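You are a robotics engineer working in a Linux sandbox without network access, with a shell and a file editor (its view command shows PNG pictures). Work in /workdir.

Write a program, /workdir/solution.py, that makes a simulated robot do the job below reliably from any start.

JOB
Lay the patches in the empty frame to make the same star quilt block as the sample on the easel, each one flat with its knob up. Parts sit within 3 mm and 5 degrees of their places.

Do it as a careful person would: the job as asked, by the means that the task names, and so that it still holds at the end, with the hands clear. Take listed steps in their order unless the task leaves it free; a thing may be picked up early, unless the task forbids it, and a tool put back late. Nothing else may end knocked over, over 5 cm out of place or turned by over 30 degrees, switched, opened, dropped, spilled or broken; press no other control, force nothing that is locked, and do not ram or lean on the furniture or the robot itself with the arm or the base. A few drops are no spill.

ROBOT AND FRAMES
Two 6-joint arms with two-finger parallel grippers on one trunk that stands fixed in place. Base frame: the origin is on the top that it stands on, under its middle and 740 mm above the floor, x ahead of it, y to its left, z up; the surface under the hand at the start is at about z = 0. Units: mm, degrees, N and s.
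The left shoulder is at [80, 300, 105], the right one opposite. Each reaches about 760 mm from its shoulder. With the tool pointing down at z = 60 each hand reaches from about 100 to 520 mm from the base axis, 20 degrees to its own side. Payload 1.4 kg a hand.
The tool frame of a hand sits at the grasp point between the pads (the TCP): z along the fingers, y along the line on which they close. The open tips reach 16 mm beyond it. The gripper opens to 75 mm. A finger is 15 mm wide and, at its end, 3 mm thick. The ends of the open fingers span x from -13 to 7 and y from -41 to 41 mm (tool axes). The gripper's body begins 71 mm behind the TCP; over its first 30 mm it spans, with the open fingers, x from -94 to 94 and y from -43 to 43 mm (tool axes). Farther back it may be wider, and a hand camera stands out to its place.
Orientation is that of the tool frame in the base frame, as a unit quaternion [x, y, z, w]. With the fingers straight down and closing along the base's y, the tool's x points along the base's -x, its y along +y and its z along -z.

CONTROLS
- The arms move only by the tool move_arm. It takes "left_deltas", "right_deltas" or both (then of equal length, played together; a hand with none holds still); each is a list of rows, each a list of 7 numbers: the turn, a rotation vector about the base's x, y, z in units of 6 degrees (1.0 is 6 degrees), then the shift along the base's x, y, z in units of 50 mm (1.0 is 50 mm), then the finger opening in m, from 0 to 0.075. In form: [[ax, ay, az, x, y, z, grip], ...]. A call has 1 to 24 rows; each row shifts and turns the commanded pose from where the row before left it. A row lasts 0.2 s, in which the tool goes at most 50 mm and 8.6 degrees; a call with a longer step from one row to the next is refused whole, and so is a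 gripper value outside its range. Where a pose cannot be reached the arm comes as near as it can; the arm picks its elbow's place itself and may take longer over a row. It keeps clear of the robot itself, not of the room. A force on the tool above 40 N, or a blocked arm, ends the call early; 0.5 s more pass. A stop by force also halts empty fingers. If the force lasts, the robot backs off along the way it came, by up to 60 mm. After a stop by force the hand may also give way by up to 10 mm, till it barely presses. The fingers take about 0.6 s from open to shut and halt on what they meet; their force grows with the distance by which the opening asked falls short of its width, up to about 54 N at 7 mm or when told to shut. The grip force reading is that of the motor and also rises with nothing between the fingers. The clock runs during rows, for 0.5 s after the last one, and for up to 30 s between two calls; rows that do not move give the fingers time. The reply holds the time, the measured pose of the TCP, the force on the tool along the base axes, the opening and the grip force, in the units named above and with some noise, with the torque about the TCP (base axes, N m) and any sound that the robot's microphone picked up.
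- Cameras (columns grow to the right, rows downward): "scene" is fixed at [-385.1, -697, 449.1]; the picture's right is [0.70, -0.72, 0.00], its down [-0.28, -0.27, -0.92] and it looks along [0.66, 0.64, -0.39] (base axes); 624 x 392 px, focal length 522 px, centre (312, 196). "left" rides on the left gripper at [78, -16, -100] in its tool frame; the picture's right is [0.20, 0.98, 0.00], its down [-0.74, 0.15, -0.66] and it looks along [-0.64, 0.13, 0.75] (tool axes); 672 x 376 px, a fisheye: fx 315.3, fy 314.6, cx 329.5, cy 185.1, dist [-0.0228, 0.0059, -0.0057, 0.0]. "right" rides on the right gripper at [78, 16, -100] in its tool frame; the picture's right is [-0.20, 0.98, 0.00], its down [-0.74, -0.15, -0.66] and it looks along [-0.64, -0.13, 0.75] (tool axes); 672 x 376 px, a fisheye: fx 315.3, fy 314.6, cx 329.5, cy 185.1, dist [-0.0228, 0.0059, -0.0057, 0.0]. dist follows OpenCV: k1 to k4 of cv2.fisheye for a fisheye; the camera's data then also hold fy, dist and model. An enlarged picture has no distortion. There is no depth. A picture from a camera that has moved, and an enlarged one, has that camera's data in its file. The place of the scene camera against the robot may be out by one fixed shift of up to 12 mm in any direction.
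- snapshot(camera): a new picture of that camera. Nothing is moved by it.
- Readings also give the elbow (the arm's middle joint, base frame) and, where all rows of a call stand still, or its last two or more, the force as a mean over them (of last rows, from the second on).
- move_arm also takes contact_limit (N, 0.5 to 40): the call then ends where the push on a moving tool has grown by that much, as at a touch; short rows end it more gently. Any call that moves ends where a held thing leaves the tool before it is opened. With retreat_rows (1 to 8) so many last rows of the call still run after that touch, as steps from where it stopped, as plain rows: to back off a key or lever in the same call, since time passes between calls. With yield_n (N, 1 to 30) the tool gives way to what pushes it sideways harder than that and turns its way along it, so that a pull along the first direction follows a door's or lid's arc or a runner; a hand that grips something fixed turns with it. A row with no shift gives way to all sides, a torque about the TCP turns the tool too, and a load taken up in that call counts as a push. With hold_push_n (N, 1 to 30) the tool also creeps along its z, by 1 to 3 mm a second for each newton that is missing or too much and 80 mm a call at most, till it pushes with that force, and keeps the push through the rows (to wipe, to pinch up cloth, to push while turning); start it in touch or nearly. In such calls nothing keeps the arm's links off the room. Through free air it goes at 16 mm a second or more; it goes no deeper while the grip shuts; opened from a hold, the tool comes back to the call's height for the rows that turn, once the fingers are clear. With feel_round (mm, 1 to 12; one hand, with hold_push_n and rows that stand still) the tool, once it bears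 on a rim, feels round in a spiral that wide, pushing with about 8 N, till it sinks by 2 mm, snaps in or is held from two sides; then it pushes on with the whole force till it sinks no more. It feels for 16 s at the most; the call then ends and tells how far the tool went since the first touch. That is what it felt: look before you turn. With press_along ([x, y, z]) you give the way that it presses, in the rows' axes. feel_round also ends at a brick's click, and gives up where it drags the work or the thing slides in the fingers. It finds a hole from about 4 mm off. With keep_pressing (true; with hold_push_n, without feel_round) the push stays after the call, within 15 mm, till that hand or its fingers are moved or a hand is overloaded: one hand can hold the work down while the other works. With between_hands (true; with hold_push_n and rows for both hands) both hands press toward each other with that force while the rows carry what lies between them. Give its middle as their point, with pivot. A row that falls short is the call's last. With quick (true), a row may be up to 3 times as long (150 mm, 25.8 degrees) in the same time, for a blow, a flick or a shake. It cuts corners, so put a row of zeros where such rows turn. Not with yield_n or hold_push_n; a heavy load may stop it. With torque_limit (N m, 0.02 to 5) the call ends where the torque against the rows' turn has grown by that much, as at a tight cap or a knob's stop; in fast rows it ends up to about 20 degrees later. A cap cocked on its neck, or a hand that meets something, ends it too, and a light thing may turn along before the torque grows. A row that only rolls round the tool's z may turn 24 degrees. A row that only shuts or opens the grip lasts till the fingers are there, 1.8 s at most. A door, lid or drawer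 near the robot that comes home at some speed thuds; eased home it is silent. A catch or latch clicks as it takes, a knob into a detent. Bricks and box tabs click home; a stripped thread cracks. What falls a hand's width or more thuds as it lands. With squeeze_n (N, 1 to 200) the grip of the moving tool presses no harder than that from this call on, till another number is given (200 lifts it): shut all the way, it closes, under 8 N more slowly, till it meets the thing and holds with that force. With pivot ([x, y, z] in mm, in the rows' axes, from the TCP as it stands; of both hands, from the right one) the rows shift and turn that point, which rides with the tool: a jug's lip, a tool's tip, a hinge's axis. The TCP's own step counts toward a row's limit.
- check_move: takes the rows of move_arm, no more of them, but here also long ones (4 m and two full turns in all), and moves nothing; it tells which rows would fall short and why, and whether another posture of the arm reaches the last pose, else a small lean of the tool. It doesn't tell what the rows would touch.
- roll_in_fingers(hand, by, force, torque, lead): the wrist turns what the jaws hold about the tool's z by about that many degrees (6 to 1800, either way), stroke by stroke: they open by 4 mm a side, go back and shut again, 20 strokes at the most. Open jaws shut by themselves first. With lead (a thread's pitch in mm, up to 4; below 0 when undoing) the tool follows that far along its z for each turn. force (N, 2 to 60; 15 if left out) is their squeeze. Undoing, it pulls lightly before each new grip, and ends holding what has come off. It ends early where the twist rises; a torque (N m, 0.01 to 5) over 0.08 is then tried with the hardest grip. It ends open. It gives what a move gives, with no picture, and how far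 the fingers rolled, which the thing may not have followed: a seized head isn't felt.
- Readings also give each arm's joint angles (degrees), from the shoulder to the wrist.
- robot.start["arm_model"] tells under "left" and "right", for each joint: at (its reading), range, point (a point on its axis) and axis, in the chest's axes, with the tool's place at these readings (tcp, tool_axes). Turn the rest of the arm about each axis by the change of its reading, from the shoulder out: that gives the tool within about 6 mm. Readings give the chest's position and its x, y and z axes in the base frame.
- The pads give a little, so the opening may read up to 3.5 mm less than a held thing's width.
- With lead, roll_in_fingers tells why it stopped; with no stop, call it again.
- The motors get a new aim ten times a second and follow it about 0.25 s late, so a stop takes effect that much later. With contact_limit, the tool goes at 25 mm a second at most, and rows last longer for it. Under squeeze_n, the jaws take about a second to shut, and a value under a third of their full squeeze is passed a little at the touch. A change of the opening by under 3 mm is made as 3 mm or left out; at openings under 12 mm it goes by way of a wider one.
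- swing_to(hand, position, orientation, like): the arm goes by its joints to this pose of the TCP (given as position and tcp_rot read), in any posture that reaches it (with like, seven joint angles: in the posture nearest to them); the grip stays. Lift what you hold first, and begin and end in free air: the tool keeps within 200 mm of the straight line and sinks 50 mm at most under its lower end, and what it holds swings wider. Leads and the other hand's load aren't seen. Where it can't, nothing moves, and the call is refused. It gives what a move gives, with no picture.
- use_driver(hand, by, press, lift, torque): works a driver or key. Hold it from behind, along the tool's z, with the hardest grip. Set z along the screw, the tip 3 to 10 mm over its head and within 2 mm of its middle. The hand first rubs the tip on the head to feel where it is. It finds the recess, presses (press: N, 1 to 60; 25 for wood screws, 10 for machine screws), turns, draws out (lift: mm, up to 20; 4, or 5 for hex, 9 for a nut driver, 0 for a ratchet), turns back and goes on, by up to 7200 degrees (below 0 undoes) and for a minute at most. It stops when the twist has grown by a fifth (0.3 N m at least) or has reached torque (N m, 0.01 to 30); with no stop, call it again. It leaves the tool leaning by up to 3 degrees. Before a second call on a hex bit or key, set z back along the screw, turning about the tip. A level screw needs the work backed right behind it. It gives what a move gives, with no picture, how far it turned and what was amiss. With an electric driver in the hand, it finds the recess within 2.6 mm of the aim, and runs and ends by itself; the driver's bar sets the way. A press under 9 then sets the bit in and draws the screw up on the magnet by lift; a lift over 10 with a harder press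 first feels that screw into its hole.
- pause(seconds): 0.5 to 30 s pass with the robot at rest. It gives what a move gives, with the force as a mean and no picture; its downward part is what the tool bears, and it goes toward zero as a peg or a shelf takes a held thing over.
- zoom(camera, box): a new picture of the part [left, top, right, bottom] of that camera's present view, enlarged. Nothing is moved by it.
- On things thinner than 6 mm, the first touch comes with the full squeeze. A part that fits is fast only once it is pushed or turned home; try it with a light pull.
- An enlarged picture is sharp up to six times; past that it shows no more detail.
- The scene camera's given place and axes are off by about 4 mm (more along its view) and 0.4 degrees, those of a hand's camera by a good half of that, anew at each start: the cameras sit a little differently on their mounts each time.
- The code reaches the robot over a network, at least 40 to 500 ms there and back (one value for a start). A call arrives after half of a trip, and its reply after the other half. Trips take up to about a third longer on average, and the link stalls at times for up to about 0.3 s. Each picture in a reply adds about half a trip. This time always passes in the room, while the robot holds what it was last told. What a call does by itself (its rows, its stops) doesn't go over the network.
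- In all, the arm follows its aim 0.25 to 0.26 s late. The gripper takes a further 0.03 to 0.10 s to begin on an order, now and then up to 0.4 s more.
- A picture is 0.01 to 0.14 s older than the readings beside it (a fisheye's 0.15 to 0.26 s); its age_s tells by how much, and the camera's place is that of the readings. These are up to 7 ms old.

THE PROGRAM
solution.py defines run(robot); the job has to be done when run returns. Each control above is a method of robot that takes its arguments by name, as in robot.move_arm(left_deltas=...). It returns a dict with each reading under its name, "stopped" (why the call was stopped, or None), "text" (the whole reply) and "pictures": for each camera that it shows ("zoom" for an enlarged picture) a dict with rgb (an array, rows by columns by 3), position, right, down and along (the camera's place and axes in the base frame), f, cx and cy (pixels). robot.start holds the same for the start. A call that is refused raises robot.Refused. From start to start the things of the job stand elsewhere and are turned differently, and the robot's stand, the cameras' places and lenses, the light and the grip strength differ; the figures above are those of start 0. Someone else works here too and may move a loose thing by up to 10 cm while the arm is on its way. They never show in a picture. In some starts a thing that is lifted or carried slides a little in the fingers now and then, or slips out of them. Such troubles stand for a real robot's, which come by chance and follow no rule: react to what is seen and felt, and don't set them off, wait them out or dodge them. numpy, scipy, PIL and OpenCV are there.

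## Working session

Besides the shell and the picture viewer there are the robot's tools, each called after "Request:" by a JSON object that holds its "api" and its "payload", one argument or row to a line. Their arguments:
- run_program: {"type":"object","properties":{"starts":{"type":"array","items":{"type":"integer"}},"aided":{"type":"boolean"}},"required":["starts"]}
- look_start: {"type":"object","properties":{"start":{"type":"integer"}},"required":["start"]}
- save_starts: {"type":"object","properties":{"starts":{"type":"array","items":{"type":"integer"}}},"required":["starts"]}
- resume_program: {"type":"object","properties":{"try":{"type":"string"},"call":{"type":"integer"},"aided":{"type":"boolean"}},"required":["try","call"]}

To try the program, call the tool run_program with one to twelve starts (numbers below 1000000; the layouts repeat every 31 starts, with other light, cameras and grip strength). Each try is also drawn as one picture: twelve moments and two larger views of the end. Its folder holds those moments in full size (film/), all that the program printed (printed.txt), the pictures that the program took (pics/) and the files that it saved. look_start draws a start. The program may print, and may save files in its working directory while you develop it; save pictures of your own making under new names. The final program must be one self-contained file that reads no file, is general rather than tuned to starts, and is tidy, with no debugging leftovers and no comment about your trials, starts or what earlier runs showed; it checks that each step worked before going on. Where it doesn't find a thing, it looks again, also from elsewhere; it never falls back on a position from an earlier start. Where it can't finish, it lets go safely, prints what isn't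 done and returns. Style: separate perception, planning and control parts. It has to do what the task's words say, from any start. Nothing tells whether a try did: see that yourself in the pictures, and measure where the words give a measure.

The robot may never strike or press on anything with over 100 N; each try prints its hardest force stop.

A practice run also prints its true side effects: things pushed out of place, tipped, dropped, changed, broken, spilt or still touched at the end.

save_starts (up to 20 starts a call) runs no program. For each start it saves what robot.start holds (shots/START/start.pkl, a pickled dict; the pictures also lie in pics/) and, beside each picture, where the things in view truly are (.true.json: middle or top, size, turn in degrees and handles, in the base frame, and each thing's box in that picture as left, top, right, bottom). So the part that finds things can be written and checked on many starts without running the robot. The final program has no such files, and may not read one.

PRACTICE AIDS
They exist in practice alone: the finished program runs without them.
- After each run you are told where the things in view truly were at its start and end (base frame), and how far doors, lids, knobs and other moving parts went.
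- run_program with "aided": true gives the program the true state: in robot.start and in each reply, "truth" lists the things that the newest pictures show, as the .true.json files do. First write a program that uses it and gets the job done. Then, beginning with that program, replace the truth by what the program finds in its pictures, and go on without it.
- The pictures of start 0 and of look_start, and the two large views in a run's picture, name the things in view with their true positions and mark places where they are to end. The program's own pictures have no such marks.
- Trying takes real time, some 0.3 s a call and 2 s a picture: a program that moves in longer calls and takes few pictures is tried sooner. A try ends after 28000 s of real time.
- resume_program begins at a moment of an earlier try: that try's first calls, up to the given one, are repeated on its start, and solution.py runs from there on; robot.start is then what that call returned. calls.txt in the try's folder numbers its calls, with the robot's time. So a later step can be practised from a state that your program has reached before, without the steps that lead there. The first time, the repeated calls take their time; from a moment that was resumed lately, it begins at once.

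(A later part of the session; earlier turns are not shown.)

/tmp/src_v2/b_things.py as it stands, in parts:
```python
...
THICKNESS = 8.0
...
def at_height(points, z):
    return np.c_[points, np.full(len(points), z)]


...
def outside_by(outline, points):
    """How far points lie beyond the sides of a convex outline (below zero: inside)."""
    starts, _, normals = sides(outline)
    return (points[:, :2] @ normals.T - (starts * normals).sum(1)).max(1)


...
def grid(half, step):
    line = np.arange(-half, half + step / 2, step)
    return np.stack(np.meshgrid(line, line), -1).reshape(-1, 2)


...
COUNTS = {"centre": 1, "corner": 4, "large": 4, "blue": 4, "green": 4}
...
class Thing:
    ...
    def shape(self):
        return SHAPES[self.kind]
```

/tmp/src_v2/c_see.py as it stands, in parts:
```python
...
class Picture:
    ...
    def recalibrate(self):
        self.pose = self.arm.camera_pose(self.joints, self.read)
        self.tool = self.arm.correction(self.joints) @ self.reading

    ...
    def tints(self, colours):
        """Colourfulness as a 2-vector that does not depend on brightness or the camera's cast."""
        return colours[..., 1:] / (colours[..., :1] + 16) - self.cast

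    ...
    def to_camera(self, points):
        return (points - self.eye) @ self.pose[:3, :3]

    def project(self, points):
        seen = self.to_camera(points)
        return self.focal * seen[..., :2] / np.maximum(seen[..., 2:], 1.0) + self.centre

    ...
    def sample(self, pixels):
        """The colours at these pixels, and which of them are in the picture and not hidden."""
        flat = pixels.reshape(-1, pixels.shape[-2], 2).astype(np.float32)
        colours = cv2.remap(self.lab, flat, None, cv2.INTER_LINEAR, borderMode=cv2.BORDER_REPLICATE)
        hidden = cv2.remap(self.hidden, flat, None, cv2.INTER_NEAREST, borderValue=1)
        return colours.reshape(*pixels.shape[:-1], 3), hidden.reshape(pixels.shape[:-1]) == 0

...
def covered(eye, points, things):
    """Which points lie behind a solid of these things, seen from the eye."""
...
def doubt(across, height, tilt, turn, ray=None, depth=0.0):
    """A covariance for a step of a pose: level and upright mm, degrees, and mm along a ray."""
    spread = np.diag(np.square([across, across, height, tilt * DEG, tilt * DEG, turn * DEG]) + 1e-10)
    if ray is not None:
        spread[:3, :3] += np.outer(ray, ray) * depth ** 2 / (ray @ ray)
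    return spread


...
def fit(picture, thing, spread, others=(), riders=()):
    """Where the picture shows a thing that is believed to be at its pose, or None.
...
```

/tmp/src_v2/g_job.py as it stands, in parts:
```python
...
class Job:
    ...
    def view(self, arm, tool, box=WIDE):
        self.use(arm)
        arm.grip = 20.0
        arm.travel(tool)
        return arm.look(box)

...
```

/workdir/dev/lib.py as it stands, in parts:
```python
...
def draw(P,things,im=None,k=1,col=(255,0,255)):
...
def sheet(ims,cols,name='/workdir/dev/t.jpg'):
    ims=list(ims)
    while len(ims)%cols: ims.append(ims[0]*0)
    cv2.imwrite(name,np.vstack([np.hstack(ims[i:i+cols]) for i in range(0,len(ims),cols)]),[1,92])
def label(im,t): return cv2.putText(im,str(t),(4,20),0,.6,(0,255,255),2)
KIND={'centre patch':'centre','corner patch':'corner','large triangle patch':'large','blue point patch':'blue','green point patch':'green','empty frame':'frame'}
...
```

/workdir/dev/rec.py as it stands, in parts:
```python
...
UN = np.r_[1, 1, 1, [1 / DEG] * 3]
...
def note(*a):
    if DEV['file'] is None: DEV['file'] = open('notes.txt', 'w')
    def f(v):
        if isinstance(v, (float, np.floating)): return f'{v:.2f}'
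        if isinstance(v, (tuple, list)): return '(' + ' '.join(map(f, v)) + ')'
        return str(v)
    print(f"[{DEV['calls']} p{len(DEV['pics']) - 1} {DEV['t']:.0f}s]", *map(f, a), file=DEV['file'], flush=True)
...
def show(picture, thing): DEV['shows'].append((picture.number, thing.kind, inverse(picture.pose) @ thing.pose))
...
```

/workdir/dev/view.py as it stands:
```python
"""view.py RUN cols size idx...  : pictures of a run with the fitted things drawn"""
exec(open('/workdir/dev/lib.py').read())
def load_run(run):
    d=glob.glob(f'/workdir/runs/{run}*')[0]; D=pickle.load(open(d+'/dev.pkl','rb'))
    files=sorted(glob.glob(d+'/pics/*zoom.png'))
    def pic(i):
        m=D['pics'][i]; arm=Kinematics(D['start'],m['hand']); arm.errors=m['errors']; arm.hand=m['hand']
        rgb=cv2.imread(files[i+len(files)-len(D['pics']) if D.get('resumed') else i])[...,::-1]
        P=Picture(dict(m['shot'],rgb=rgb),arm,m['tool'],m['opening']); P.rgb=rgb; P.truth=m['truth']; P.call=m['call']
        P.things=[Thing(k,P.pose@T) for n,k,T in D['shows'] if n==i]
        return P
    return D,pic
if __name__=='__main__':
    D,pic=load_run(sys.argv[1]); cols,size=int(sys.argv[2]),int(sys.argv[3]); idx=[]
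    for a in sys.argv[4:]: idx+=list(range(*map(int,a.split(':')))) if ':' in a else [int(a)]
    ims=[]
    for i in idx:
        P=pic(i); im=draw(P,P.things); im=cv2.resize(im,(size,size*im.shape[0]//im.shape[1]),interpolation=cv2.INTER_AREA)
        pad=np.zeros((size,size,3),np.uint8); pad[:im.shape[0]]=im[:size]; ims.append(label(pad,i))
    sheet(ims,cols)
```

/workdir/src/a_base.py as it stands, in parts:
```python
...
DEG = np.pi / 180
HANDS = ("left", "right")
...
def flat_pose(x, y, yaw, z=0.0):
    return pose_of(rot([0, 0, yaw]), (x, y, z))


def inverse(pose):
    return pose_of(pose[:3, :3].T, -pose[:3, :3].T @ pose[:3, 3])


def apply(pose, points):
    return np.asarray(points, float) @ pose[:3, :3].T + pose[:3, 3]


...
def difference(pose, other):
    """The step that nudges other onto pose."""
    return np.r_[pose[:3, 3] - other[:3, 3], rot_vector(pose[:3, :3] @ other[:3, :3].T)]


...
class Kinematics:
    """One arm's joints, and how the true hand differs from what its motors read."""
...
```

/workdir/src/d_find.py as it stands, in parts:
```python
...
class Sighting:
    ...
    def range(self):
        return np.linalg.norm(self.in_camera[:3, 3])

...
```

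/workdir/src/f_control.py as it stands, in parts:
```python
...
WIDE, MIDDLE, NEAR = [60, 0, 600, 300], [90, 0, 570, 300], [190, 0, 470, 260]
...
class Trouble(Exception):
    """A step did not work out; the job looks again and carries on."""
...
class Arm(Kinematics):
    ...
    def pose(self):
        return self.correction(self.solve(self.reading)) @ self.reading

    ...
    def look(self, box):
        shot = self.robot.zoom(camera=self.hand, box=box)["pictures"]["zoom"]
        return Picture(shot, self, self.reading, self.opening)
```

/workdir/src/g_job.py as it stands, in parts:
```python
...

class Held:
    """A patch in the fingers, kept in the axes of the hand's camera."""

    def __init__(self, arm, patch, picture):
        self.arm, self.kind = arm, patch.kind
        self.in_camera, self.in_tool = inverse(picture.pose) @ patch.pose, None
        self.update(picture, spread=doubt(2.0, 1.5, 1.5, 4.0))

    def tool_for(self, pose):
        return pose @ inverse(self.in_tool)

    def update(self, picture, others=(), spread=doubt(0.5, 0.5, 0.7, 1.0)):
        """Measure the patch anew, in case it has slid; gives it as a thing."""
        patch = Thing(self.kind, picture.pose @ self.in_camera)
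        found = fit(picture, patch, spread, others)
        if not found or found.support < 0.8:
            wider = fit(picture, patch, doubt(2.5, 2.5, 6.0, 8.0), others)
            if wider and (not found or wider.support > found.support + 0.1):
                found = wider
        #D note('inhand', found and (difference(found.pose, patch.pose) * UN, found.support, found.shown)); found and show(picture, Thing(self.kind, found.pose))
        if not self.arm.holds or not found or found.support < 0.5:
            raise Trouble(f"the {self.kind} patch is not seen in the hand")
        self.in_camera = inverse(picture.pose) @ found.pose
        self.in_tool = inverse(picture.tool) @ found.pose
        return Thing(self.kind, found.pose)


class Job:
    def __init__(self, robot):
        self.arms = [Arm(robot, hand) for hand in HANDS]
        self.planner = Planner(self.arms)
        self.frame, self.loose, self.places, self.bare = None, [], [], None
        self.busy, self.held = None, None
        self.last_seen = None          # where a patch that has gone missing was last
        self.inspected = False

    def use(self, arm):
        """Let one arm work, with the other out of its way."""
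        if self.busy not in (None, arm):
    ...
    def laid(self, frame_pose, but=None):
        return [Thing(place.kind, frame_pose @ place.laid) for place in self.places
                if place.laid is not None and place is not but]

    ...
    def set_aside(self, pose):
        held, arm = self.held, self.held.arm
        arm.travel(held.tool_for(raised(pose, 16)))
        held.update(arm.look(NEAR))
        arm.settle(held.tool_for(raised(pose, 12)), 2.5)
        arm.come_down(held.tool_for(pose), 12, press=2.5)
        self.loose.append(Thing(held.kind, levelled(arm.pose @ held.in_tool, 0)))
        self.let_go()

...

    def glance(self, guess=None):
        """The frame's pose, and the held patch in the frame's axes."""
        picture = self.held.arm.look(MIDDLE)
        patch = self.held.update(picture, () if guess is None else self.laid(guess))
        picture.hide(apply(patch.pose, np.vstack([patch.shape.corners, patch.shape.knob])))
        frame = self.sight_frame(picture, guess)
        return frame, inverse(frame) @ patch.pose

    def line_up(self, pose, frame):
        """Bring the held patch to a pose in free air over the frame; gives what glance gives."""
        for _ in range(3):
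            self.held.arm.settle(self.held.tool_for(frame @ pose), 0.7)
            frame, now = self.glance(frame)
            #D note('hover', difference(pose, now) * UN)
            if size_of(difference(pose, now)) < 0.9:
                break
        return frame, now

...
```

```bash
cd /workdir && python3 dev/sum.py 017 2
```

```text
== 017_start0
chart 16 [309.2 -99.1]
sample p20  ([ 657.3 -145.9  135.9] [-0.9  0.2  0.5] gbgbgbgb)
 S S S S S S S S S S S S S S S S S S S S STOP[ 20.50 None (left hand out of reach, approached as far as the arm can)] S S
102/p42 corL -0° (115,135)>(-68,68): pk1 h d(1.0,0.2,1.3) h d(0.9,0.3,1.4) L(0.6,-0.2,0.0°)
127/p50 corR -0° (407,-466)>(68,68): pk1 h d(2.0,1.6,5.3) h h h d(0.3,-0.1,-0.3) L(0.2,0.1,-0.0°)
158/p60 corR -0° (130,-432)>(-68,-68): pk1 h h d(0.5,0.1,0.3) L(0.6,0.1,0.1°)
178/p67 corL* 30° (603,78)>(250,128): pk5
194/p70 corR -0° (251,127)>(68,-68): pk2 h d(-0.1,-0.5,1.4) L(0.1,-0.2,-0.0°)
213/p76 larL -0° (481,310)>(0,71): pk3 h d(-0.6,-0.0,1.5) L(-1.8,-0.3,-0.5°)
234/p82 larR -0° (456,-267)>(71,0): pk0 h d(0.1,1.2,0.7) h d(0.1,-0.5,0.9) L(0.1,-0.9,0.1°)
262/p90 larR -0° (487,-149)>(-71,0): pk3 h h d(0.7,0.7,0.9) L(0.7,0.7,0.0°)
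281/p97 larR -0° (299,-402)>(-0,-71): pk1 h d(-0.8,0.2,0.8) L(-0.6,0.3,0.3°)
299/p103 cenL -0° (242,288)>(0,0): pk1 h h h d(-0.1,0.9,0.3) L(-0.0,0.7,-0.0°)
327/p111 greL -0° (373,69)>(32,58): pk0 h h d(0.3,-0.2,0.7)
345/p118 bluL -0° (252,53)>(-32,58): pk1 h I[p123 0.57] d(-0.0,0.1,0.9)
365/p124 greL -0° (354,205)>(-58,32): pk0 h d(-0.2,0.5,0.4)
384/p130 bluR -0° (262,-289)>(58,32): pk2 h d(0.2,0.1,1.1)
404/p136 greR -0° (134,-197)>(58,-32): pk1 STOP[ 25.80 None (right hand out of reach, approached as far as the arm can)] TROUBLE@409/p137 the right arm stopped: out of reach S
414/p138 bluR -0° (305,-491)>(-58,-32): pk1 h d(-0.7,-0.4,1.1)
433/p144 bluR -0° (84,-99)>(32,-58): pk0 h h h d(-0.4,0.5,1.0)
458/p152 greR -0° (134,-196)>(58,-32): pk1 STOP[ 25.80 None (right hand out of reach, approached as far as the arm can)] TROUBLE@463/p153 the right arm stopped: out of reach S
468/p154 greR -0° (134,-196)>(58,-32): pk0 STOP[ 25.80 None (right hand out of reach, approached as far as the arm can)] TROUBLE@473/p155 the right arm stopped: out of reach S
478/p156 greR -0° (133,-196)>(58,-32): pk1 STOP[ 25.80 None (right hand out of reach, approached as far as the arm can)] TROUBLE@483/p157 the right arm stopped: out of reach
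moves 20 last [487 p157 974s] send rig
== 017_start13
chart 16 [307.    2.8]
sample p20  ([650.6 -52.8 133.7] [-0.9  0.1  0.5] gbgbgbgb)
 S S S S S S S S S S S S S S S S S S S S STOP[ 20.40 None (left hand out of reach, approached as far as the arm can)] S S S S STOP[ 20.00 None (right hand out of reach, approached as far as the arm can)]
moves 0 last chest axes: [[1.0, 0.0, 
== 017_start14
chart 17 [ 301.3 -207.9]
sample p20  ([ 649.8 -287.5  133.1] [-0.9 -0.   0.5] gbgbgbgb)
43/p20 corR -0° (286,-10)>(68,68): pk3 h d(-0.2,-1.4,0.9) h h d(-0.2,-0.1,0.9) L(0.1,-0.1,0.1°)
68/p29 corR -0° (277,-360)>(-68,68): pk2 h d(0.4,0.0,0.7) L(0.2,-0.1,0.1°)
84/p35 corR -0° (385,46)>(-68,-68): pk2 h d(0.0,0.1,0.9) L(-0.0,0.1,-0.1°)
102/p41 corR -0° (539,-471)>(68,-68): pk3 h d(-0.0,0.0,0.8) L(0.2,-0.1,-0.0°)
122/p47 larR -0° (208,-496)>(71,0): pk2 h d(0.1,0.4,0.9) L(-0.0,0.0,-0.5°)
139/p53 larR -0° (460,-334)>(0,71): pk1 h h d(-0.2,0.4,1.1) L(0.2,-0.1,-0.1°)
159/p60 larR -0° (477,-544)>(-71,0): pk2 h d(0.1,0.4,0.7) L(0.3,0.3,-0.2°)
178/p66 larL* -0° (316,236)>(378,64): pk0
194/p69 larR -0° (378,64)>(-0,-71): pk4 h d(-0.4,-0.5,1.2) L(-0.6,-0.0,0.2°)
215/p75 cenR -10° (532,-73)>(0,0): pk4 h d(0.1,0.7,0.3) L(0.3,0.9,0.2°)
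232/p81 greR -0° (234,70)>(58,-32): pk4 h I[p86 0.85 [-1.7, 0.8, 3.1, -1.0, -0.8, -0.4]] d(-1.1,0.8,4.2) h d(-0.8,0.6,3.9) h d(-0.4,0.5,4.1) h d(-0.4,0.1,4.2) h h h I[p96 0.65] d(-0.7,-0.6,3.7) I[p97 0.21] TROUBLE@280/p97 the green patch is not seen in the hand I[p98 0.16 [0.1, 0.9, 1.0, -10.0, 6.4, -5.9]]
moves 11 last [283 p98 521s] inhand ([
== 017_start16
chart 16 [304.4 -49.1]
sample p20  ([ 637.1 -109.6  134.8] [-0.9 -0.1  0.5] gbgbgbgb)
 S S S S S S S S S S S S
74/p32 corL -0° (266,111)>(68,68): pk11!0.25 TROUBLE@77/p33 the corner patch is not where it was S
81/p34 corL -0° (106,162)>(68,68): pk3 h d(-0.5,-0.3,0.0) L(-0.3,-0.2,-0.2°)
100/p40 corL -0° (294,178)>(-68,68): pk3 h d(0.1,-0.2,0.1) L(-0.2,-0.3,-0.1°)
119/p46 corR -0° (481,-438)>(-68,-68): pk1 h h h d(-0.1,0.1,-0.5) L(-0.4,0.1,0.1°)
150/p54 corR -0° (547,-327)>(68,-68): pk1 h d(-0.2,0.2,1.1) L(-0.1,0.0,-0.2°)
169/p60 larL -0° (461,337)>(0,71): pk1 h h h d(-2.2,-0.2,0.7) h d(0.8,0.0,0.8) L(0.5,-0.1,-0.1°)
200/p70 larR -0° (384,-367)>(71,0): pk1 h h h d(-0.2,1.7,1.0) h d(-0.1,0.2,1.6) L(-0.2,0.6,0.1°)!0.79
237/p80 larR -0° (171,-400)>(-71,0): pk0 h d(-0.3,-0.7,1.9) L(0.2,-1.6,0.2°)
257/p86 larR -0° (488,-109)>(-0,-71): pk3 h h d(0.2,0.2,1.7) L(0.3,0.2,0.2°)
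277/p93 cenL -0° (497,112)>(0,0): pk2!0.84 h d(0.2,-0.1,0.1) L(-0.1,-0.2,-0.0°)
296/p99 greL -0° (364,128)>(32,58): pk1 h d(-0.8,-0.6,0.9)
315/p105 bluL -0° (476,227)>(58,32): pk1 h d(-0.2,-0.6,0.7)
334/p111 greL -0° (168,210)>(-58,32): pk2 h d(-0.2,-0.9,0.8)
352/p117 bluR -0° (278,-344)>(-32,58): pk2 h h h I[p124 0.86 [-0.5, 0.6, 1.7, -0.2, -1.7, 0.0]] d(0.3,0.7,3.7) h h d(-0.2,0.7,3.6) h h I[p130 0.81 [-0.6, 1.0, 1.3, 2.0, 0.1, 1.1]] d(-0.4,1.2,4.3) I[p131 0.7] h I[p132 0.79 [0.6, -1.6, -0.1, 0.0, 3.4, 1.2]] d(0.8,-1.9,3.9) I[p133 0.11] TROUBLE@403/p133 the blue patch is not seen in the hand I[p134 0.19 [2.7, -2.6, 1.8, 7.9, 14.4, 7.5]]
moves 14 last [406 p134 801s] inhand (
```

```bash
cd /workdir && python3 dev/view.py 017_start14 3 620 84 85 86 88 96 97 && grep -n "p8[4-9] \|p9[0-8] " runs/017_start14/notes.txt | grep -v "send\|settle" | cut -c1-150 | head -40
```

```text
341:[242 p84 468s] inhand ([ 0.1 -0.   0.1  0.   0.1  0. ] 0.98 0.61)
342:[242 p84 468s] frame ([-1.5  0.4  0.   0.2  0.3 -0. ] 0.97 0.26)
349:[246 p85 473s] inhand ([-0.1  0.   0.  -0.  -0.1  0.1] 0.89 0.64)
350:[246 p85 473s] frame ([-1.9  0.5 -0.1  0.1  0.3 -0. ] 0.94 0.23)
351:[246 p85 473s] hover [ 0.4  0.3  0.8  0.1 -0.1 -0.1]
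353:[248 p86 476s] inhand ([-1.7  0.8  3.1 -1.  -0.8 -0.4] 0.85 0.64)
354:[248 p86 476s] frame ([-1.9  1.  -0.3  0.1  0.3  0.1] 0.92 0.21)
355:[248 p86 476s] down [-1.1  0.8  4.2 -1.1 -0.9 -0.3]
361:[252 p87 480s] inhand ([-0.1 -0.4 -0.3  0.1 -0.  -0.2] 0.91 0.61)
362:[252 p87 480s] frame ([-1.2  0.4 -0.1  0.3  0.3 -0. ] 0.93 0.23)
363:[252 p87 480s] hover [-0.1 -0.4 -1.3  0.1  0.1  0.1]
365:[254 p88 483s] inhand ([ 0.2  0.3  0.3 -0.1 -0.   0.6] 0.87 0.62)
366:[254 p88 483s] frame ([-1.5  0.6 -0.3  0.2  0.3 -0. ] 0.89 0.21)
367:[254 p88 483s] down [-0.8  0.6  3.9 -0.1 -0.   0.6]
377:[260 p89 491s] inhand ([ 0.1 -0.3 -0.1 -0.1  0.   0.5] 0.91 0.62)
378:[260 p89 491s] frame ([-1.6  0.5 -0.2  0.2  0.3 -0.1] 0.92 0.23)
379:[260 p89 491s] hover [-0.7 -0.5 -0.4  0.1 -0.  -0.4]
381:[262 p90 493s] inhand ([ 0.1  0.2  0.  -0.1 -0.   0.3] 0.95 0.61)
382:[262 p90 493s] frame ([-1.5  0.2 -0.7  0.2  0.3 -0.1] 0.90 0.21)
383:[262 p90 493s] down [-0.4  0.5  4.1 -0.2 -0.2  0.6]
387:[265 p91 497s] inhand ([ 0.  -0.2 -0.1  0.  -0.1  0. ] 0.91 0.61)
388:[265 p91 497s] frame ([-2.   0.2  0.1  0.2  0.3 -0.1] 0.90 0.22)
389:[265 p91 497s] hover [-0.1  0.2  2.3 -0.   0.3 -0. ]
391:[267 p92 499s] inhand ([ 0.1  0.2  0.1  0.1 -0.1 -0. ] 0.83 0.64)
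392:[267 p92 499s] frame ([-1.7  0.1 -0.4  0.2  0.2 -0.1] 0.89 0.21)
393:[267 p92 499s] down [-0.4  0.1  4.2  0.1 -0.6  0. ]
397:[270 p93 502s] inhand ([-0.  -0.2 -0.2 -0.  -0.   0.1] 0.89 0.61)
398:[270 p93 502s] frame ([-1.7  0.1 -0.   0.2  0.3 -0.1] 0.91 0.23)
399:[270 p93 502s] hover [-0.9  0.4  0.1 -0.1  0.5  0. ]
402:[272 p94 504s] inhand ([ 0.  -0.1 -0.2 -0.   0.  -0.1] 0.91 0.62)
403:[272 p94 504s] frame ([-1.8  0.1  0.2  0.2  0.4 -0.1] 0.89 0.22)
404:[272 p94 504s] hover [-0.5  0.8 -1.1  0.   0.2  0.1]
407:[274 p95 506s] inhand ([ 0.1 -0.1 -0.1  0.  -0.1 -0. ] 0.87 0.62)
408:[274 p95 506s] frame ([-2.4  0.6  0.1  0.2  0.4  0.1] 0.90 0.22)
409:[274 p95 506s] hover [ 0.2  0.9  1.5 -0.   0.2  0.2]
411:[276 p96 508s] inhand ([ 0.1 -0.   0.   0.1  0.1 -0.6] 0.65 0.64)
412:[276 p96 508s] frame ([-2.1  1.4 -0.3  0.2  0.4  0.1] 0.89 0.21)
413:[276 p96 508s] down [-0.7 -0.6  3.7  0.2 -0.1 -0.8]
419:[280 p97 514s] inhand ([ 0.1 -0.   0.  -0.   0.  -0.1] 0.21 0.67)
420:[280 p97 514s] TROUBLE the green patch is not seen in the hand
```

View /workdir/dev/t.jpg

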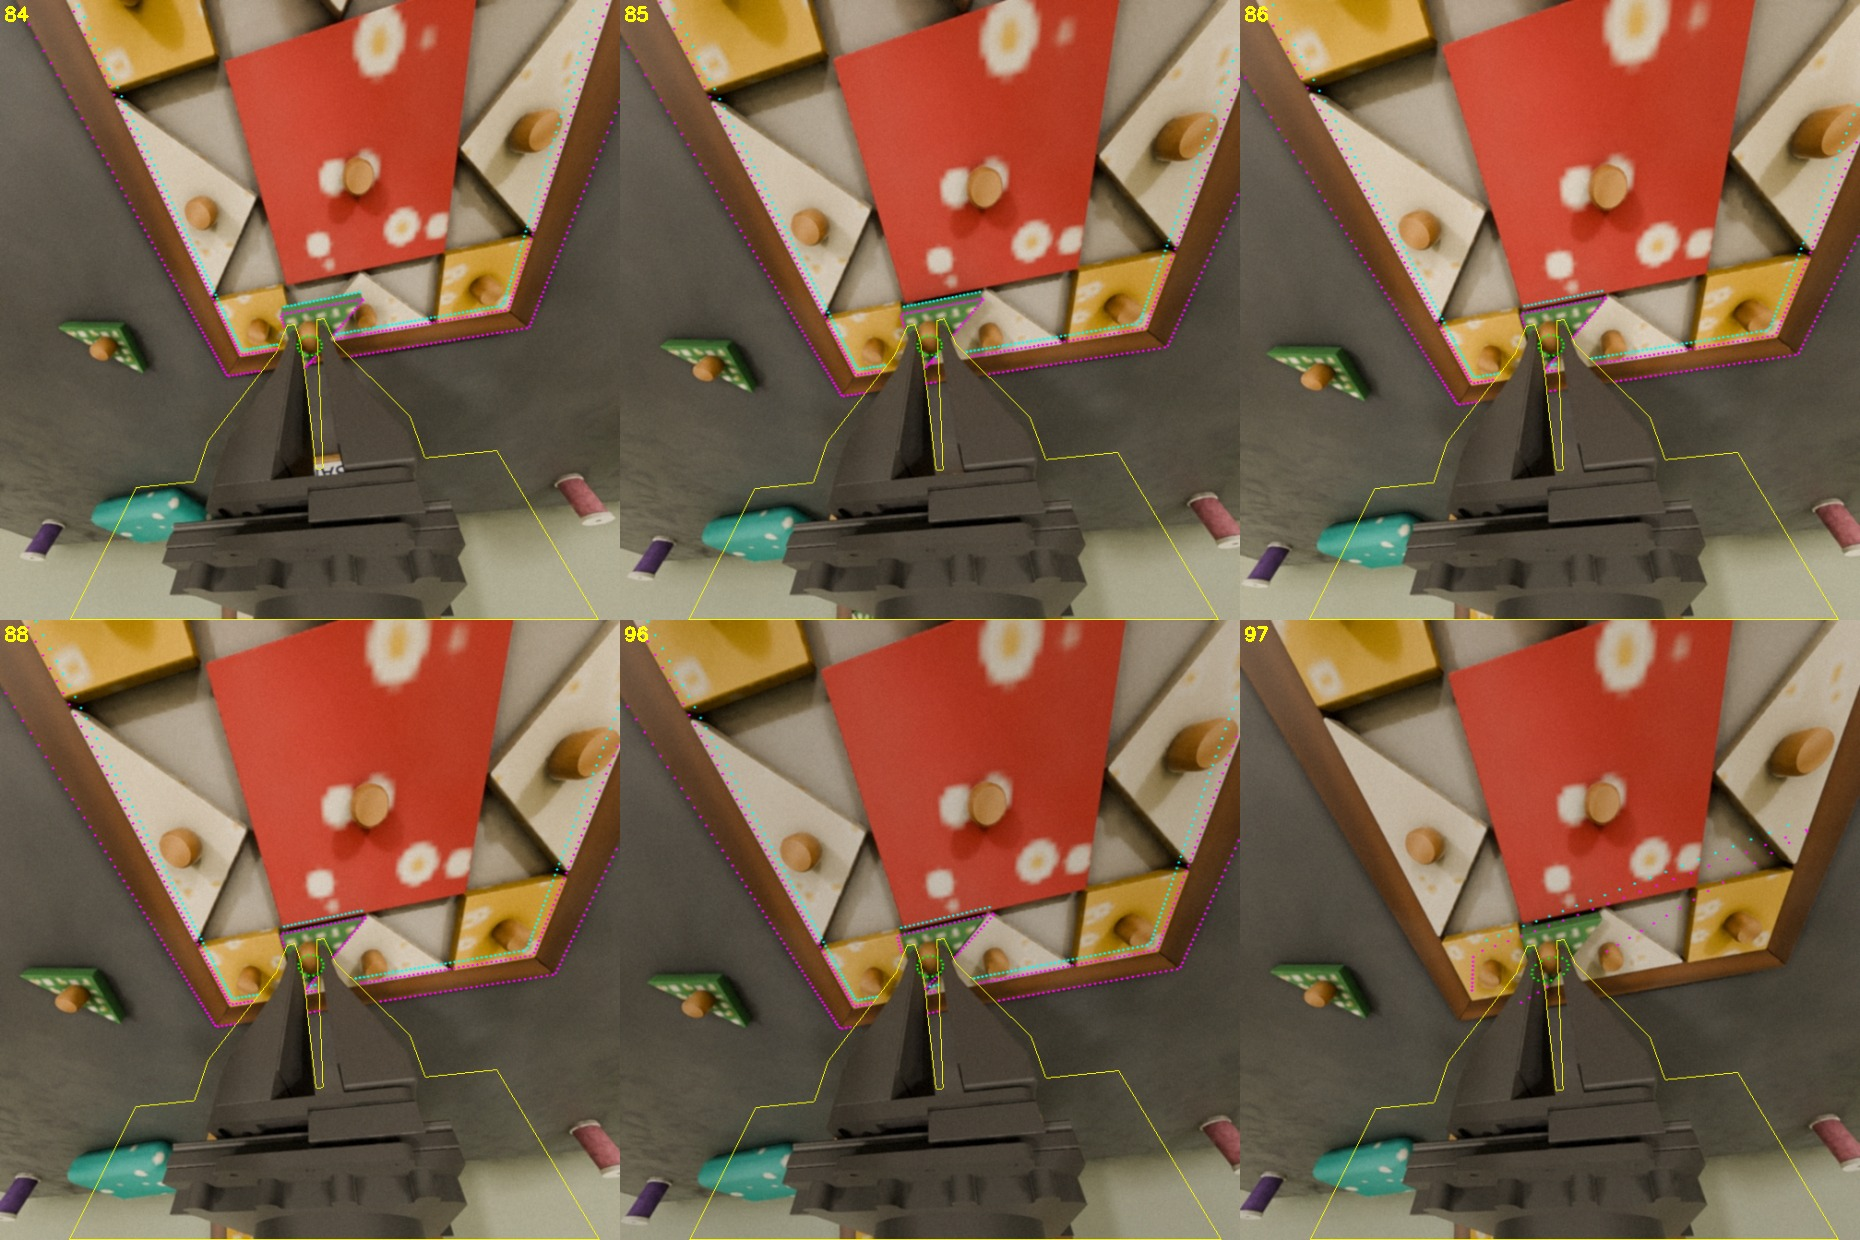

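```bash
cd /workdir && cat > dev/crop.py <<'EOF'
"""crop.py RUN cols half k idx... : enlarged crops round the held patch / fingertips"""
import sys; A=sys.argv[1:]; sys.argv=['x']; exec(open('/workdir/dev/view.py').read().split("if __name__")[0])
D,pic=load_run(A[0]); cols,half,k=map(int,A[1:4]); ims=[]
for a in A[4:]:
    P=pic(int(a.rstrip('r'))); c=P.project(apply(P.tool,[0,0,14.])); z=P.focal/500
    im=draw(P,[] if a.endswith('r') else [t for t in P.things if t.kind!='frame'][:1],k=4,im=cv2.resize(np.ascontiguousarray(P.rgb[...,::-1]),None,fx=4,fy=4,interpolation=cv2.INTER_CUBIC))
    im=cv2.getRectSubPix(im,(int(8*half*z),int(6*half*z)),tuple(map(float,c*4))); ims.append(label(cv2.resize(im,(2*half*k,3*half*k//2),interpolation=cv2.INTER_AREA),a))
print(P.rgb.shape,P.focal); sheet(ims,cols)
EOF
python3 dev/crop.py 017_start14 3 80 3 83 84 85 86 88 96
```

```text
(672, 672, 3) 282.8
```

View /workdir/dev/t.jpg

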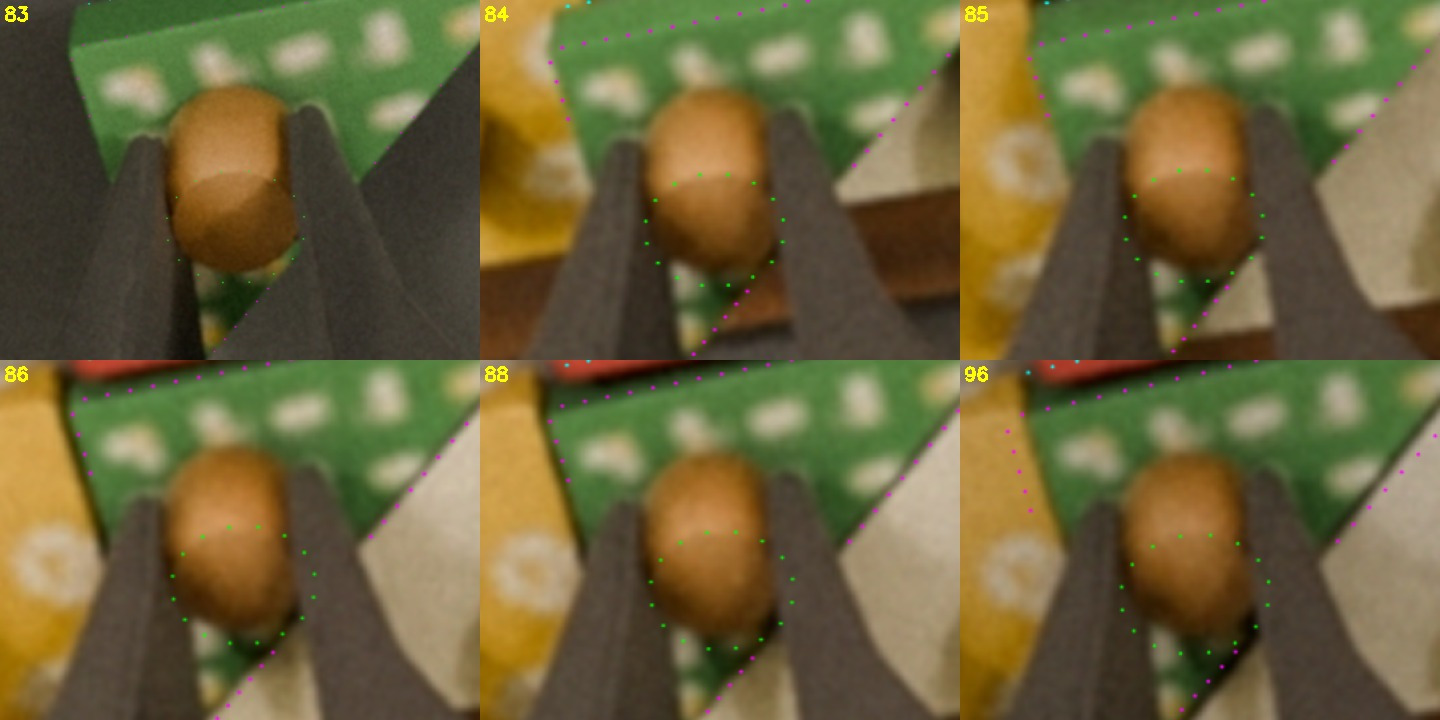

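```bash
cd /workdir && cat > dev/t18.py <<'EOF'
import sys,re; A=sys.argv[1:]; sys.argv=['x']; exec(open('/workdir/dev/view.py').read().split("if __name__")[0])
def pattern(P,patch):
    g=grid(patch.shape.radius,1.0); pts=apply(patch.pose,at_height(g[outside_by(patch.shape.outline,g)<-1.5],THICKNESS))
    c,sh=P.sample(P.project(pts)); sh&=~covered(P.eye,pts,[patch])
    return P.tints(c),sh,c[:,0]
def ncc(a,b):
    m=a[1]&b[1]; u,v=(x[0][m]-x[0][m].mean(0) for x in (a,b)); return (u*v).sum()/np.sqrt((u*u).sum()*(v*v).sum())
for run in A:
    D,pic=load_run(run); L=open(glob.glob(f'runs/{run}*')[0]+'/notes.txt').read()
    mv=[(int(m[1]),m[2]) for m in re.finditer(r'p(\d+) \d+s\] MOVE (\w+)',L)]+[(len(D['pics']),'')]
    ih=[int(m[1]) for m in re.finditer(r'p(\d+) \d+s\] inhand',L)]
    for (a,k),(b,_) in zip(mv,mv[1:]):
        I=[i for i in ih if a<i<=b]
        if not I or k not in('blue','green'): continue
        P=pic(I[0]); T=inverse(P.pose)@P.things[0].pose; ref=pattern(P,Thing(k,P.pose@T))
        sens=[ncc(ref,pattern(P,Thing(k,P.pose@T@d))) for d in (flat_pose(.5,0,0),flat_pose(0,1,0),flat_pose(0,0,2*DEG),flat_pose(0,0,0,1))]
        print(k,I[0],np.array(sens),np.array([ncc(ref,pattern(Q,Thing(k,Q.pose@T))) for Q in map(pic,I[1:])]))
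EOF
python3 dev/t18.py 017_start14 017_start16 017_start0 014_start14
```

```text
green 83 [0.95 0.83 0.94 0.92] [0.97 0.97 0.97 0.97 0.94 0.94 0.93 0.93 0.93 0.93 0.94 0.93 0.94 0.93 0.91]
green 101 [0.94 0.81 0.92 0.93] [0.73 0.75 0.74]
blue 107 [0.95 0.81 0.94 0.94] [0.99 0.99 0.99]
green 113 [0.94 0.79 0.93 0.9 ] [0.82 0.82 0.83]
blue 119 [0.96 0.84 0.96 0.95] [0.96 0.95 0.95 0.96 0.95 0.96 0.96 0.93 0.93 0.93 0.93 0.93 0.92 0.92 0.92]
green 113 [0.95 0.82 0.93 0.92] [0.95 0.94 0.94 0.95]
blue 120 [0.94 0.81 0.94 0.92] [0.99 0.99 0.99]
green 126 [0.95 0.8  0.92 0.93] [0.92 0.91 0.91]
blue 132 [0.95 0.79 0.95 0.92] [0.97 0.97 0.97]
blue 140 [0.95 0.8  0.93 0.93] [0.98 0.98 0.99]
blue 146 [0.96 0.78 0.92 0.89] [0.97 0.97 0.97 0.97 0.96]
green 107 [0.95 0.82 0.94 0.92] [0.97 0.97 0.96 0.93 0.93]
green 115 [0.96 0.8  0.94 0.94] [0.87 0.88 0.88 0.89 0.89]
green 123 [0.95 0.82 0.95 0.93] [0.98 0.98 0.98 0.98 0.98 0.97 0.97 0.97 0.95 0.95 0.95 0.94 0.93]
blue 138 [0.95 0.79 0.92 0.91] [0.96 0.96 0.96 0.96 0.96 0.96 0.96 0.96 0.96 0.95 0.95 0.94]
green 152 [0.94 0.8  0.93 0.92] [0.86 0.87 0.87 0.87 0.87]
blue 160 [0.94 0.84 0.94 0.91] [0.97 0.97 0.97 0.96 0.96]
blue 168 [0.98 0.93 0.98 0.96] [0.98 0.99 0.89 0.68 0.58]
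blue 176 [0.95 0.8  0.93 0.93] [0.98 0.98 0.98 0.98 0.97 0.87 0.88]
green 186 [0.95 0.8  0.94 0.93] [0.89 0.89 0.9  0.87 0.87]
green 194 [0.95 0.81 0.94 0.92] [0.98 0.98 0.98 0.98 0.98 0.97 0.96]
green 204 [0.95 0.81 0.94 0.92] [0.98 0.98 0.98 0.98 0.97]
blue 211 [0.96 0.79 0.94 0.94] [0.98 0.99 0.99 0.98 0.97]
```

```bash
cd /workdir && cat >> src/c_see.py <<'EOF'


def pattern_of(picture, patch):
    """The print on a patch's face, free of broad shading, on a grid; zero where it is hidden."""
    points = at_height(grid(patch.shape.radius, 1.0), THICKNESS)
    placed = apply(patch.pose, points)
    colours, shown = picture.sample(picture.project(placed))
    shown &= (outside_by(patch.shape.outline, points) < -1.5) & ~covered(picture.eye, placed, [patch])
    size = int(len(points) ** 0.5)
    light, shown = np.log(colours[:, 0] + 16).reshape(size, size), np.float32(shown).reshape(size, size)
    broad = cv2.GaussianBlur(light * shown, (0, 0), 2.5) / (cv2.GaussianBlur(shown, (0, 0), 2.5) + 1e-6)
    return (light - broad) * shown


def has_moved(picture, patch, pattern, limit):
    """Whether the print on its face lies more than so many mm from where the pose has it."""
    def match(step):
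        now = pattern_of(picture, Thing(patch.kind, patch.pose @ flat_pose(*step)))
        return (now * pattern).sum() / (np.linalg.norm(now) * np.linalg.norm(pattern) + 1e-9)

    steps = np.diag([1.0, 1.0, 3 * DEG])
    here, ahead, behind = match(np.zeros(3)), *np.array([[match(s), match(-s)] for s in steps]).T
    peak = (ahead - behind) / np.maximum(2 * (2 * here - ahead - behind), 1e-3)
    #D note('print', here, peak)
    return here < 0.6 or np.linalg.norm(peak) > limit
EOF
cat > dev/t18.py <<'EOF'
import sys,re; A=sys.argv[1:]; sys.argv=['x']; exec(open('/workdir/dev/view.py').read().split("if __name__")[0])
exec(open('src/c_see.py').read().split('def has_moved')[1].replace('return here < 0.6 or np.linalg.norm(peak) > limit','return f"{here:.2f}/{np.linalg.norm(peak):.1f}"').join(['def hm','']))
for run in A:
    D,pic=load_run(run); L=open(glob.glob(f'runs/{run}*')[0]+'/notes.txt').read()
    mv=[(int(m[1]),m[2]) for m in re.finditer(r'p(\d+) \d+s\] MOVE (\w+)',L)]+[(len(D['pics']),'')]
    ih=[int(m[1]) for m in re.finditer(r'p(\d+) \d+s\] inhand',L)]; seen=set()
    for (a,k),(b,_) in zip(mv,mv[1:]):
        I=[i for i in ih if a<i<=b]
        if not I or (k not in('blue','green') and k in seen): continue
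        seen.add(k)
        P=pic(I[0]); T=inverse(P.pose)@P.things[0].pose; ref=pattern_of(P,Thing(k,P.pose@T))
        print(k,I[0],*[hm(P,Thing(k,P.pose@T@d),ref,0) for d in (flat_pose(.5,0,0),flat_pose(0,2,0),flat_pose(0,0,2*DEG))],'|',*[hm(Q,Thing(k,Q.pose@T),ref,0) for Q in map(pic,I[1:9])])
EOF
python3 dev/t18.py 017_start14 017_start16 017_start0 014_start14
```

```text
corner 22 0.94/0.5 0.19/516.6 0.70/8.9 | 0.42/129.0 0.57/0.3 0.54/0.3 0.41/99.9 0.42/3.4 0.40/90.1
large 49 0.89/0.6 0.24/573.5 0.86/0.5 | 0.59/0.7 0.58/0.9 0.57/0.9
centre 77 0.94/0.5 0.56/552.2 0.78/1.1 | 0.88/0.4 0.87/0.3 0.87/0.4
green 83 0.93/0.5 0.17/827.2 0.83/1.2 | 0.94/0.1 0.94/0.1 0.95/0.1 0.94/0.1 0.89/0.3 0.89/0.3 0.89/0.3 0.89/0.3
corner 36 0.92/0.5 0.30/743.7 0.88/0.8 | 0.55/0.1 0.56/0.2 0.55/0.1
large 62 0.63/0.7 0.27/1.9 0.56/1.4 | 0.18/0.2 0.30/0.2 0.19/0.3 0.19/0.4 0.18/0.2 0.34/0.2 0.19/0.3
centre 95 0.96/0.5 0.49/36.8 0.81/1.1 | 0.87/0.1 0.86/0.1 0.87/0.1
green 101 0.76/0.9 0.08/855.3 0.71/1.2 | 0.61/0.3 0.59/0.2 0.59/0.3
blue 107 0.91/0.6 0.33/726.5 0.90/0.8 | 0.97/0.0 0.98/0.0 0.95/0.2
green 113 0.92/0.6 0.31/744.8 0.91/0.8 | 0.82/0.0 0.83/0.0 0.84/0.1
blue 119 0.95/0.5 0.15/731.9 0.78/1.1 | 0.82/0.1 0.83/0.2 0.83/0.2 0.83/0.2 0.80/0.1 0.84/0.2 0.84/0.2 0.76/0.3
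corner 44 0.62/1.6 0.27/910.8 0.75/1.2 | 0.68/0.3 0.80/0.2 0.73/0.2 0.83/0.2 0.63/0.2
large 78 0.91/0.7 0.19/580.1 0.88/0.6 | 0.08/232.8 0.11/266.0 0.23/2.9
centre 105 0.93/0.5 0.10/498.5 0.48/3.3 | 0.84/0.1 0.78/0.1 0.82/0.1 0.78/0.1 0.79/0.1
green 113 0.88/0.5 0.26/755.8 0.91/0.7 | 0.86/0.2 0.85/0.2 0.89/0.2 0.79/0.3
blue 120 0.94/0.5 0.25/733.3 0.93/0.8 | 0.95/0.0 0.97/0.1 0.97/0.2
green 126 0.91/0.5 0.31/800.1 0.89/0.9 | 0.86/0.0 0.87/0.0 0.87/0.1
blue 132 0.91/0.6 0.21/871.1 0.91/0.9 | 0.91/0.1 0.89/0.1 0.88/0.1
blue 140 0.91/0.5 0.31/720.9 0.91/0.7 | 0.93/0.1 0.92/0.2 0.92/0.1
blue 146 0.94/0.4 0.24/733.2 0.91/0.7 | 0.86/0.3 0.90/0.2 0.90/0.2 0.90/0.2 0.84/0.3
corner 23 0.82/0.6 0.30/566.8 0.76/1.2 | 0.50/0.4 0.52/0.4 0.52/0.5 0.51/0.4 0.50/0.5
large 72 0.78/1.0 0.27/511.1 0.90/0.5 | 0.45/1.0 0.45/1.2 0.46/1.4 0.42/1.4 0.44/1.2
green 107 0.91/0.5 0.15/703.5 0.73/1.3 | 0.88/0.1 0.92/0.1 0.90/0.2 0.82/0.3 0.81/0.3
green 115 0.95/0.4 0.20/844.0 0.93/0.8 | 0.89/0.1 0.88/0.1 0.89/0.2 0.85/0.1 0.82/0.2
green 123 0.93/0.5 0.26/820.0 0.90/0.9 | 0.95/0.1 0.96/0.0 0.97/0.0 0.95/0.1 0.95/0.1 0.97/0.1 0.95/0.2 0.95/0.1
blue 138 0.91/0.6 0.32/732.2 0.91/0.7 | 0.91/0.1 0.94/0.1 0.90/0.1 0.95/0.1 0.95/0.1 0.93/0.1 0.92/0.1 0.92/0.1
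green 152 0.92/0.6 0.28/672.6 0.90/0.9 | 0.85/0.2 0.87/0.2 0.85/0.2 0.87/0.2 0.86/0.2
blue 160 0.91/0.6 0.36/703.5 0.92/0.8 | 0.94/0.1 0.93/0.1 0.92/0.2 0.90/0.3 0.89/0.5
blue 168 0.88/0.6 0.48/360.1 0.90/0.8 | 0.89/0.2 0.88/0.2 0.82/0.4 0.55/1.6 0.44/2.0
blue 176 0.94/0.5 0.33/676.2 0.92/0.9 | 0.96/0.1 0.97/0.1 0.97/0.1 0.96/0.1 0.96/0.4 0.86/1.3 0.87/1.1
green 186 0.90/0.5 0.29/792.3 0.91/0.7 | 0.89/0.0 0.92/0.1 0.89/0.1 0.91/0.3 0.87/0.4
green 194 0.88/0.7 0.27/856.8 0.93/0.7 | 0.95/0.1 0.96/0.1 0.96/0.0 0.94/0.1 0.95/0.1 0.93/0.2 0.93/0.5
green 204 0.87/0.6 0.29/782.9 0.92/0.7 | 0.96/0.1 0.96/0.0 0.94/0.1 0.94/0.1 0.89/0.3
blue 211 0.94/0.5 0.25/822.4 0.92/0.7 | 0.96/0.1 0.95/0.1 0.95/0.0 0.95/0.3 0.95/0.3
```

```bash
cd /workdir && python3 - <<'EOF'
s=open('src/g_job.py').read()
a=s.index('class Held:'); b=s.index('class Job:')
s=s[:a]+'''class Held:
    """A patch in the fingers, kept in the axes of the hand's camera."""

    def __init__(self, arm, patch, picture):
        self.arm, self.kind = arm, patch.kind
        self.remember(picture, self.measure(picture, patch, doubt(2.0, 1.5, 1.5, 4.0)))

    def tool_for(self, pose):
        return pose @ inverse(self.in_tool)

    def remember(self, picture, patch):
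        self.in_camera = inverse(picture.pose) @ patch.pose
        self.in_tool = inverse(picture.tool) @ patch.pose
        self.pattern = pattern_of(picture, patch)

    def measure(self, picture, patch, spread, others=()):
        found = fit(picture, patch, spread, others)
        if not found or found.support < 0.8:
            wider = fit(picture, patch, doubt(2.5, 2.5, 6.0, 8.0), others)
            if wider and (not found or wider.support > found.support + 0.1):
                found = wider
        #D note('inhand', found and (difference(found.pose, patch.pose) * UN, found.support, found.shown))
        if not self.arm.holds or not found or found.support < 0.5:
            raise Trouble(f"the {self.kind} patch is not seen in the hand")
        return Thing(self.kind, found.pose)

    def seen_in(self, picture, neighbours=(), resting=False):
        """The patch in a new picture; it is measured anew only if it has slid in the fingers."""
        patch = Thing(self.kind, picture.pose @ self.in_camera)
        if has_moved(picture, patch, self.pattern, 0.9 if resting else 0.45):
            patch = self.measure(picture, patch, doubt(0.5, 0.5, 0.7, 1.0), neighbours)
            if not resting:
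                self.remember(picture, patch)
        #D show(picture, patch)
        return patch


'''+s[b:]
s=s.replace("held.update(arm.look(NEAR))","held.seen_in(arm.look(NEAR))")
s=s.replace("def glance(self, guess=None):","def glance(self, guess=None, resting=False):")
s=s.replace("self.held.update(picture, () if guess is None else self.laid(guess))","self.held.seen_in(picture, self.laid(guess) if resting else (), resting)")
s=s.replace("""            frame, now = self.glance(frame)
            miss = difference(target, now)""","""            frame, now = self.glance(frame, resting=True)
            miss = difference(target, now)""")
s=s.replace("        self.pattern = pattern_of(picture, patch)\n","        self.pattern = pattern_of(picture, patch)\n        #D show(picture, patch)\n")
open('src/g_job.py','w').write(s)
EOF
sed -i 's/return here < 0.6 or/return here < 0.55 or/' src/c_see.py
cat > dev/surv.py <<'EOF'
"""surv.py RUN [draw]: chart the survey of a run anew and tell which true patches are missed and why"""
import sys; A=sys.argv[1:]; sys.argv=['x']; exec(open('/workdir/dev/view.py').read().split("if __name__")[0])
def true_start(s):
    T={}
    for f in glob.glob(f'/workdir/shots/{s}/**/*.true.json',recursive=True):
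        j=__import__('json').load(open(f)); j=j if isinstance(j,list) else [v for v in j.values() if isinstance(v,list)][0]
        for t in j: T[(t['name'],tuple(t['centre']))]=t
    return T
def survey_of(run,n=None):
    D,pic=load_run(run); ch=[k for k in D['keep'] if k[0]=='chart'][0]; n=n or ch[1]+1
    arms={h:Kinematics(D['start'],h) for h in HANDS}; pics=[pic(i) for i in range(n)]; T={}
    for P in pics:
        P.arm=arms[P.arm.hand]; P.recalibrate()
        for t in P.truth or []: T[(t['name'],tuple(t['centre']))]=t
    return D,pic,arms,pics,list(T.values()),ch
if __name__=='__main__':
  for run in A:
    D,pic,arms,pics,T,ch=survey_of(run)
    for a,e in zip(arms.values(),ch[4]): a.errors=e
    for P,p in zip(pics,ch[5]): P.pose=p
    found=[Thing(*p) for p in ch[3]]; ims=[]
    print(run,len(found),sum('patch' in t['name'] for t in T))
    for t in T:
        k=KIND.get(t['name'])
        if k in COUNTS and not any(f.kind==k and np.hypot(*(f.pose[:2,3]-t['centre'][:2]))<35 for f in found):
            c=np.array(t['centre']); print(' missed',k,c)
            for i,P in enumerate(pics):
                px=P.project(c); d=np.hypot(*(P.eye-c)[:2])
                if P.sample(px[None,None])[1].all() and P.to_camera(c)[2]>10 and d<420:
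                    print('   pic',i,'dist',round(d),px.round()); ims.append(label(cv2.resize(cv2.getRectSubPix(np.ascontiguousarray(P.rgb[...,::-1]),(160,160),tuple(map(float,px))),(320,320)),f'{run[-2:]} {i}'))
    globals().setdefault('ALL',[]).extend(ims)
  if ALL: sheet(ALL,5)
EOF
python3 dev/surv.py 017_start13 017_start0 017_start16
```

```text
017_start13 16 17
 missed large [ 526. -374.   11.]
   pic 11 dist 115 [459. 268.]
   pic 12 dist 253 [517. 248.]
   pic 14 dist 362 [476. 434.]
   pic 15 dist 409 [184. 461.]
   pic 19 dist 275 [266. 338.]
017_start0 16 16
 missed large [ 302. -401.   11.]
   pic 10 dist 115 [198. 260.]
   pic 11 dist 147 [217. 329.]
   pic 14 dist 151 [370. 360.]
   pic 15 dist 227 [107. 316.]
   pic 19 dist 135 [83. 78.]
017_start16 16 16
 missed blue [498.  -9.  11.]
   pic 0 dist 365 [ 60. 355.]
   pic 9 dist 354 [132. 280.]
   pic 10 dist 350 [604. 368.]
   pic 18 dist 271 [258. 424.]
   pic 19 dist 340 [535. 282.]
```

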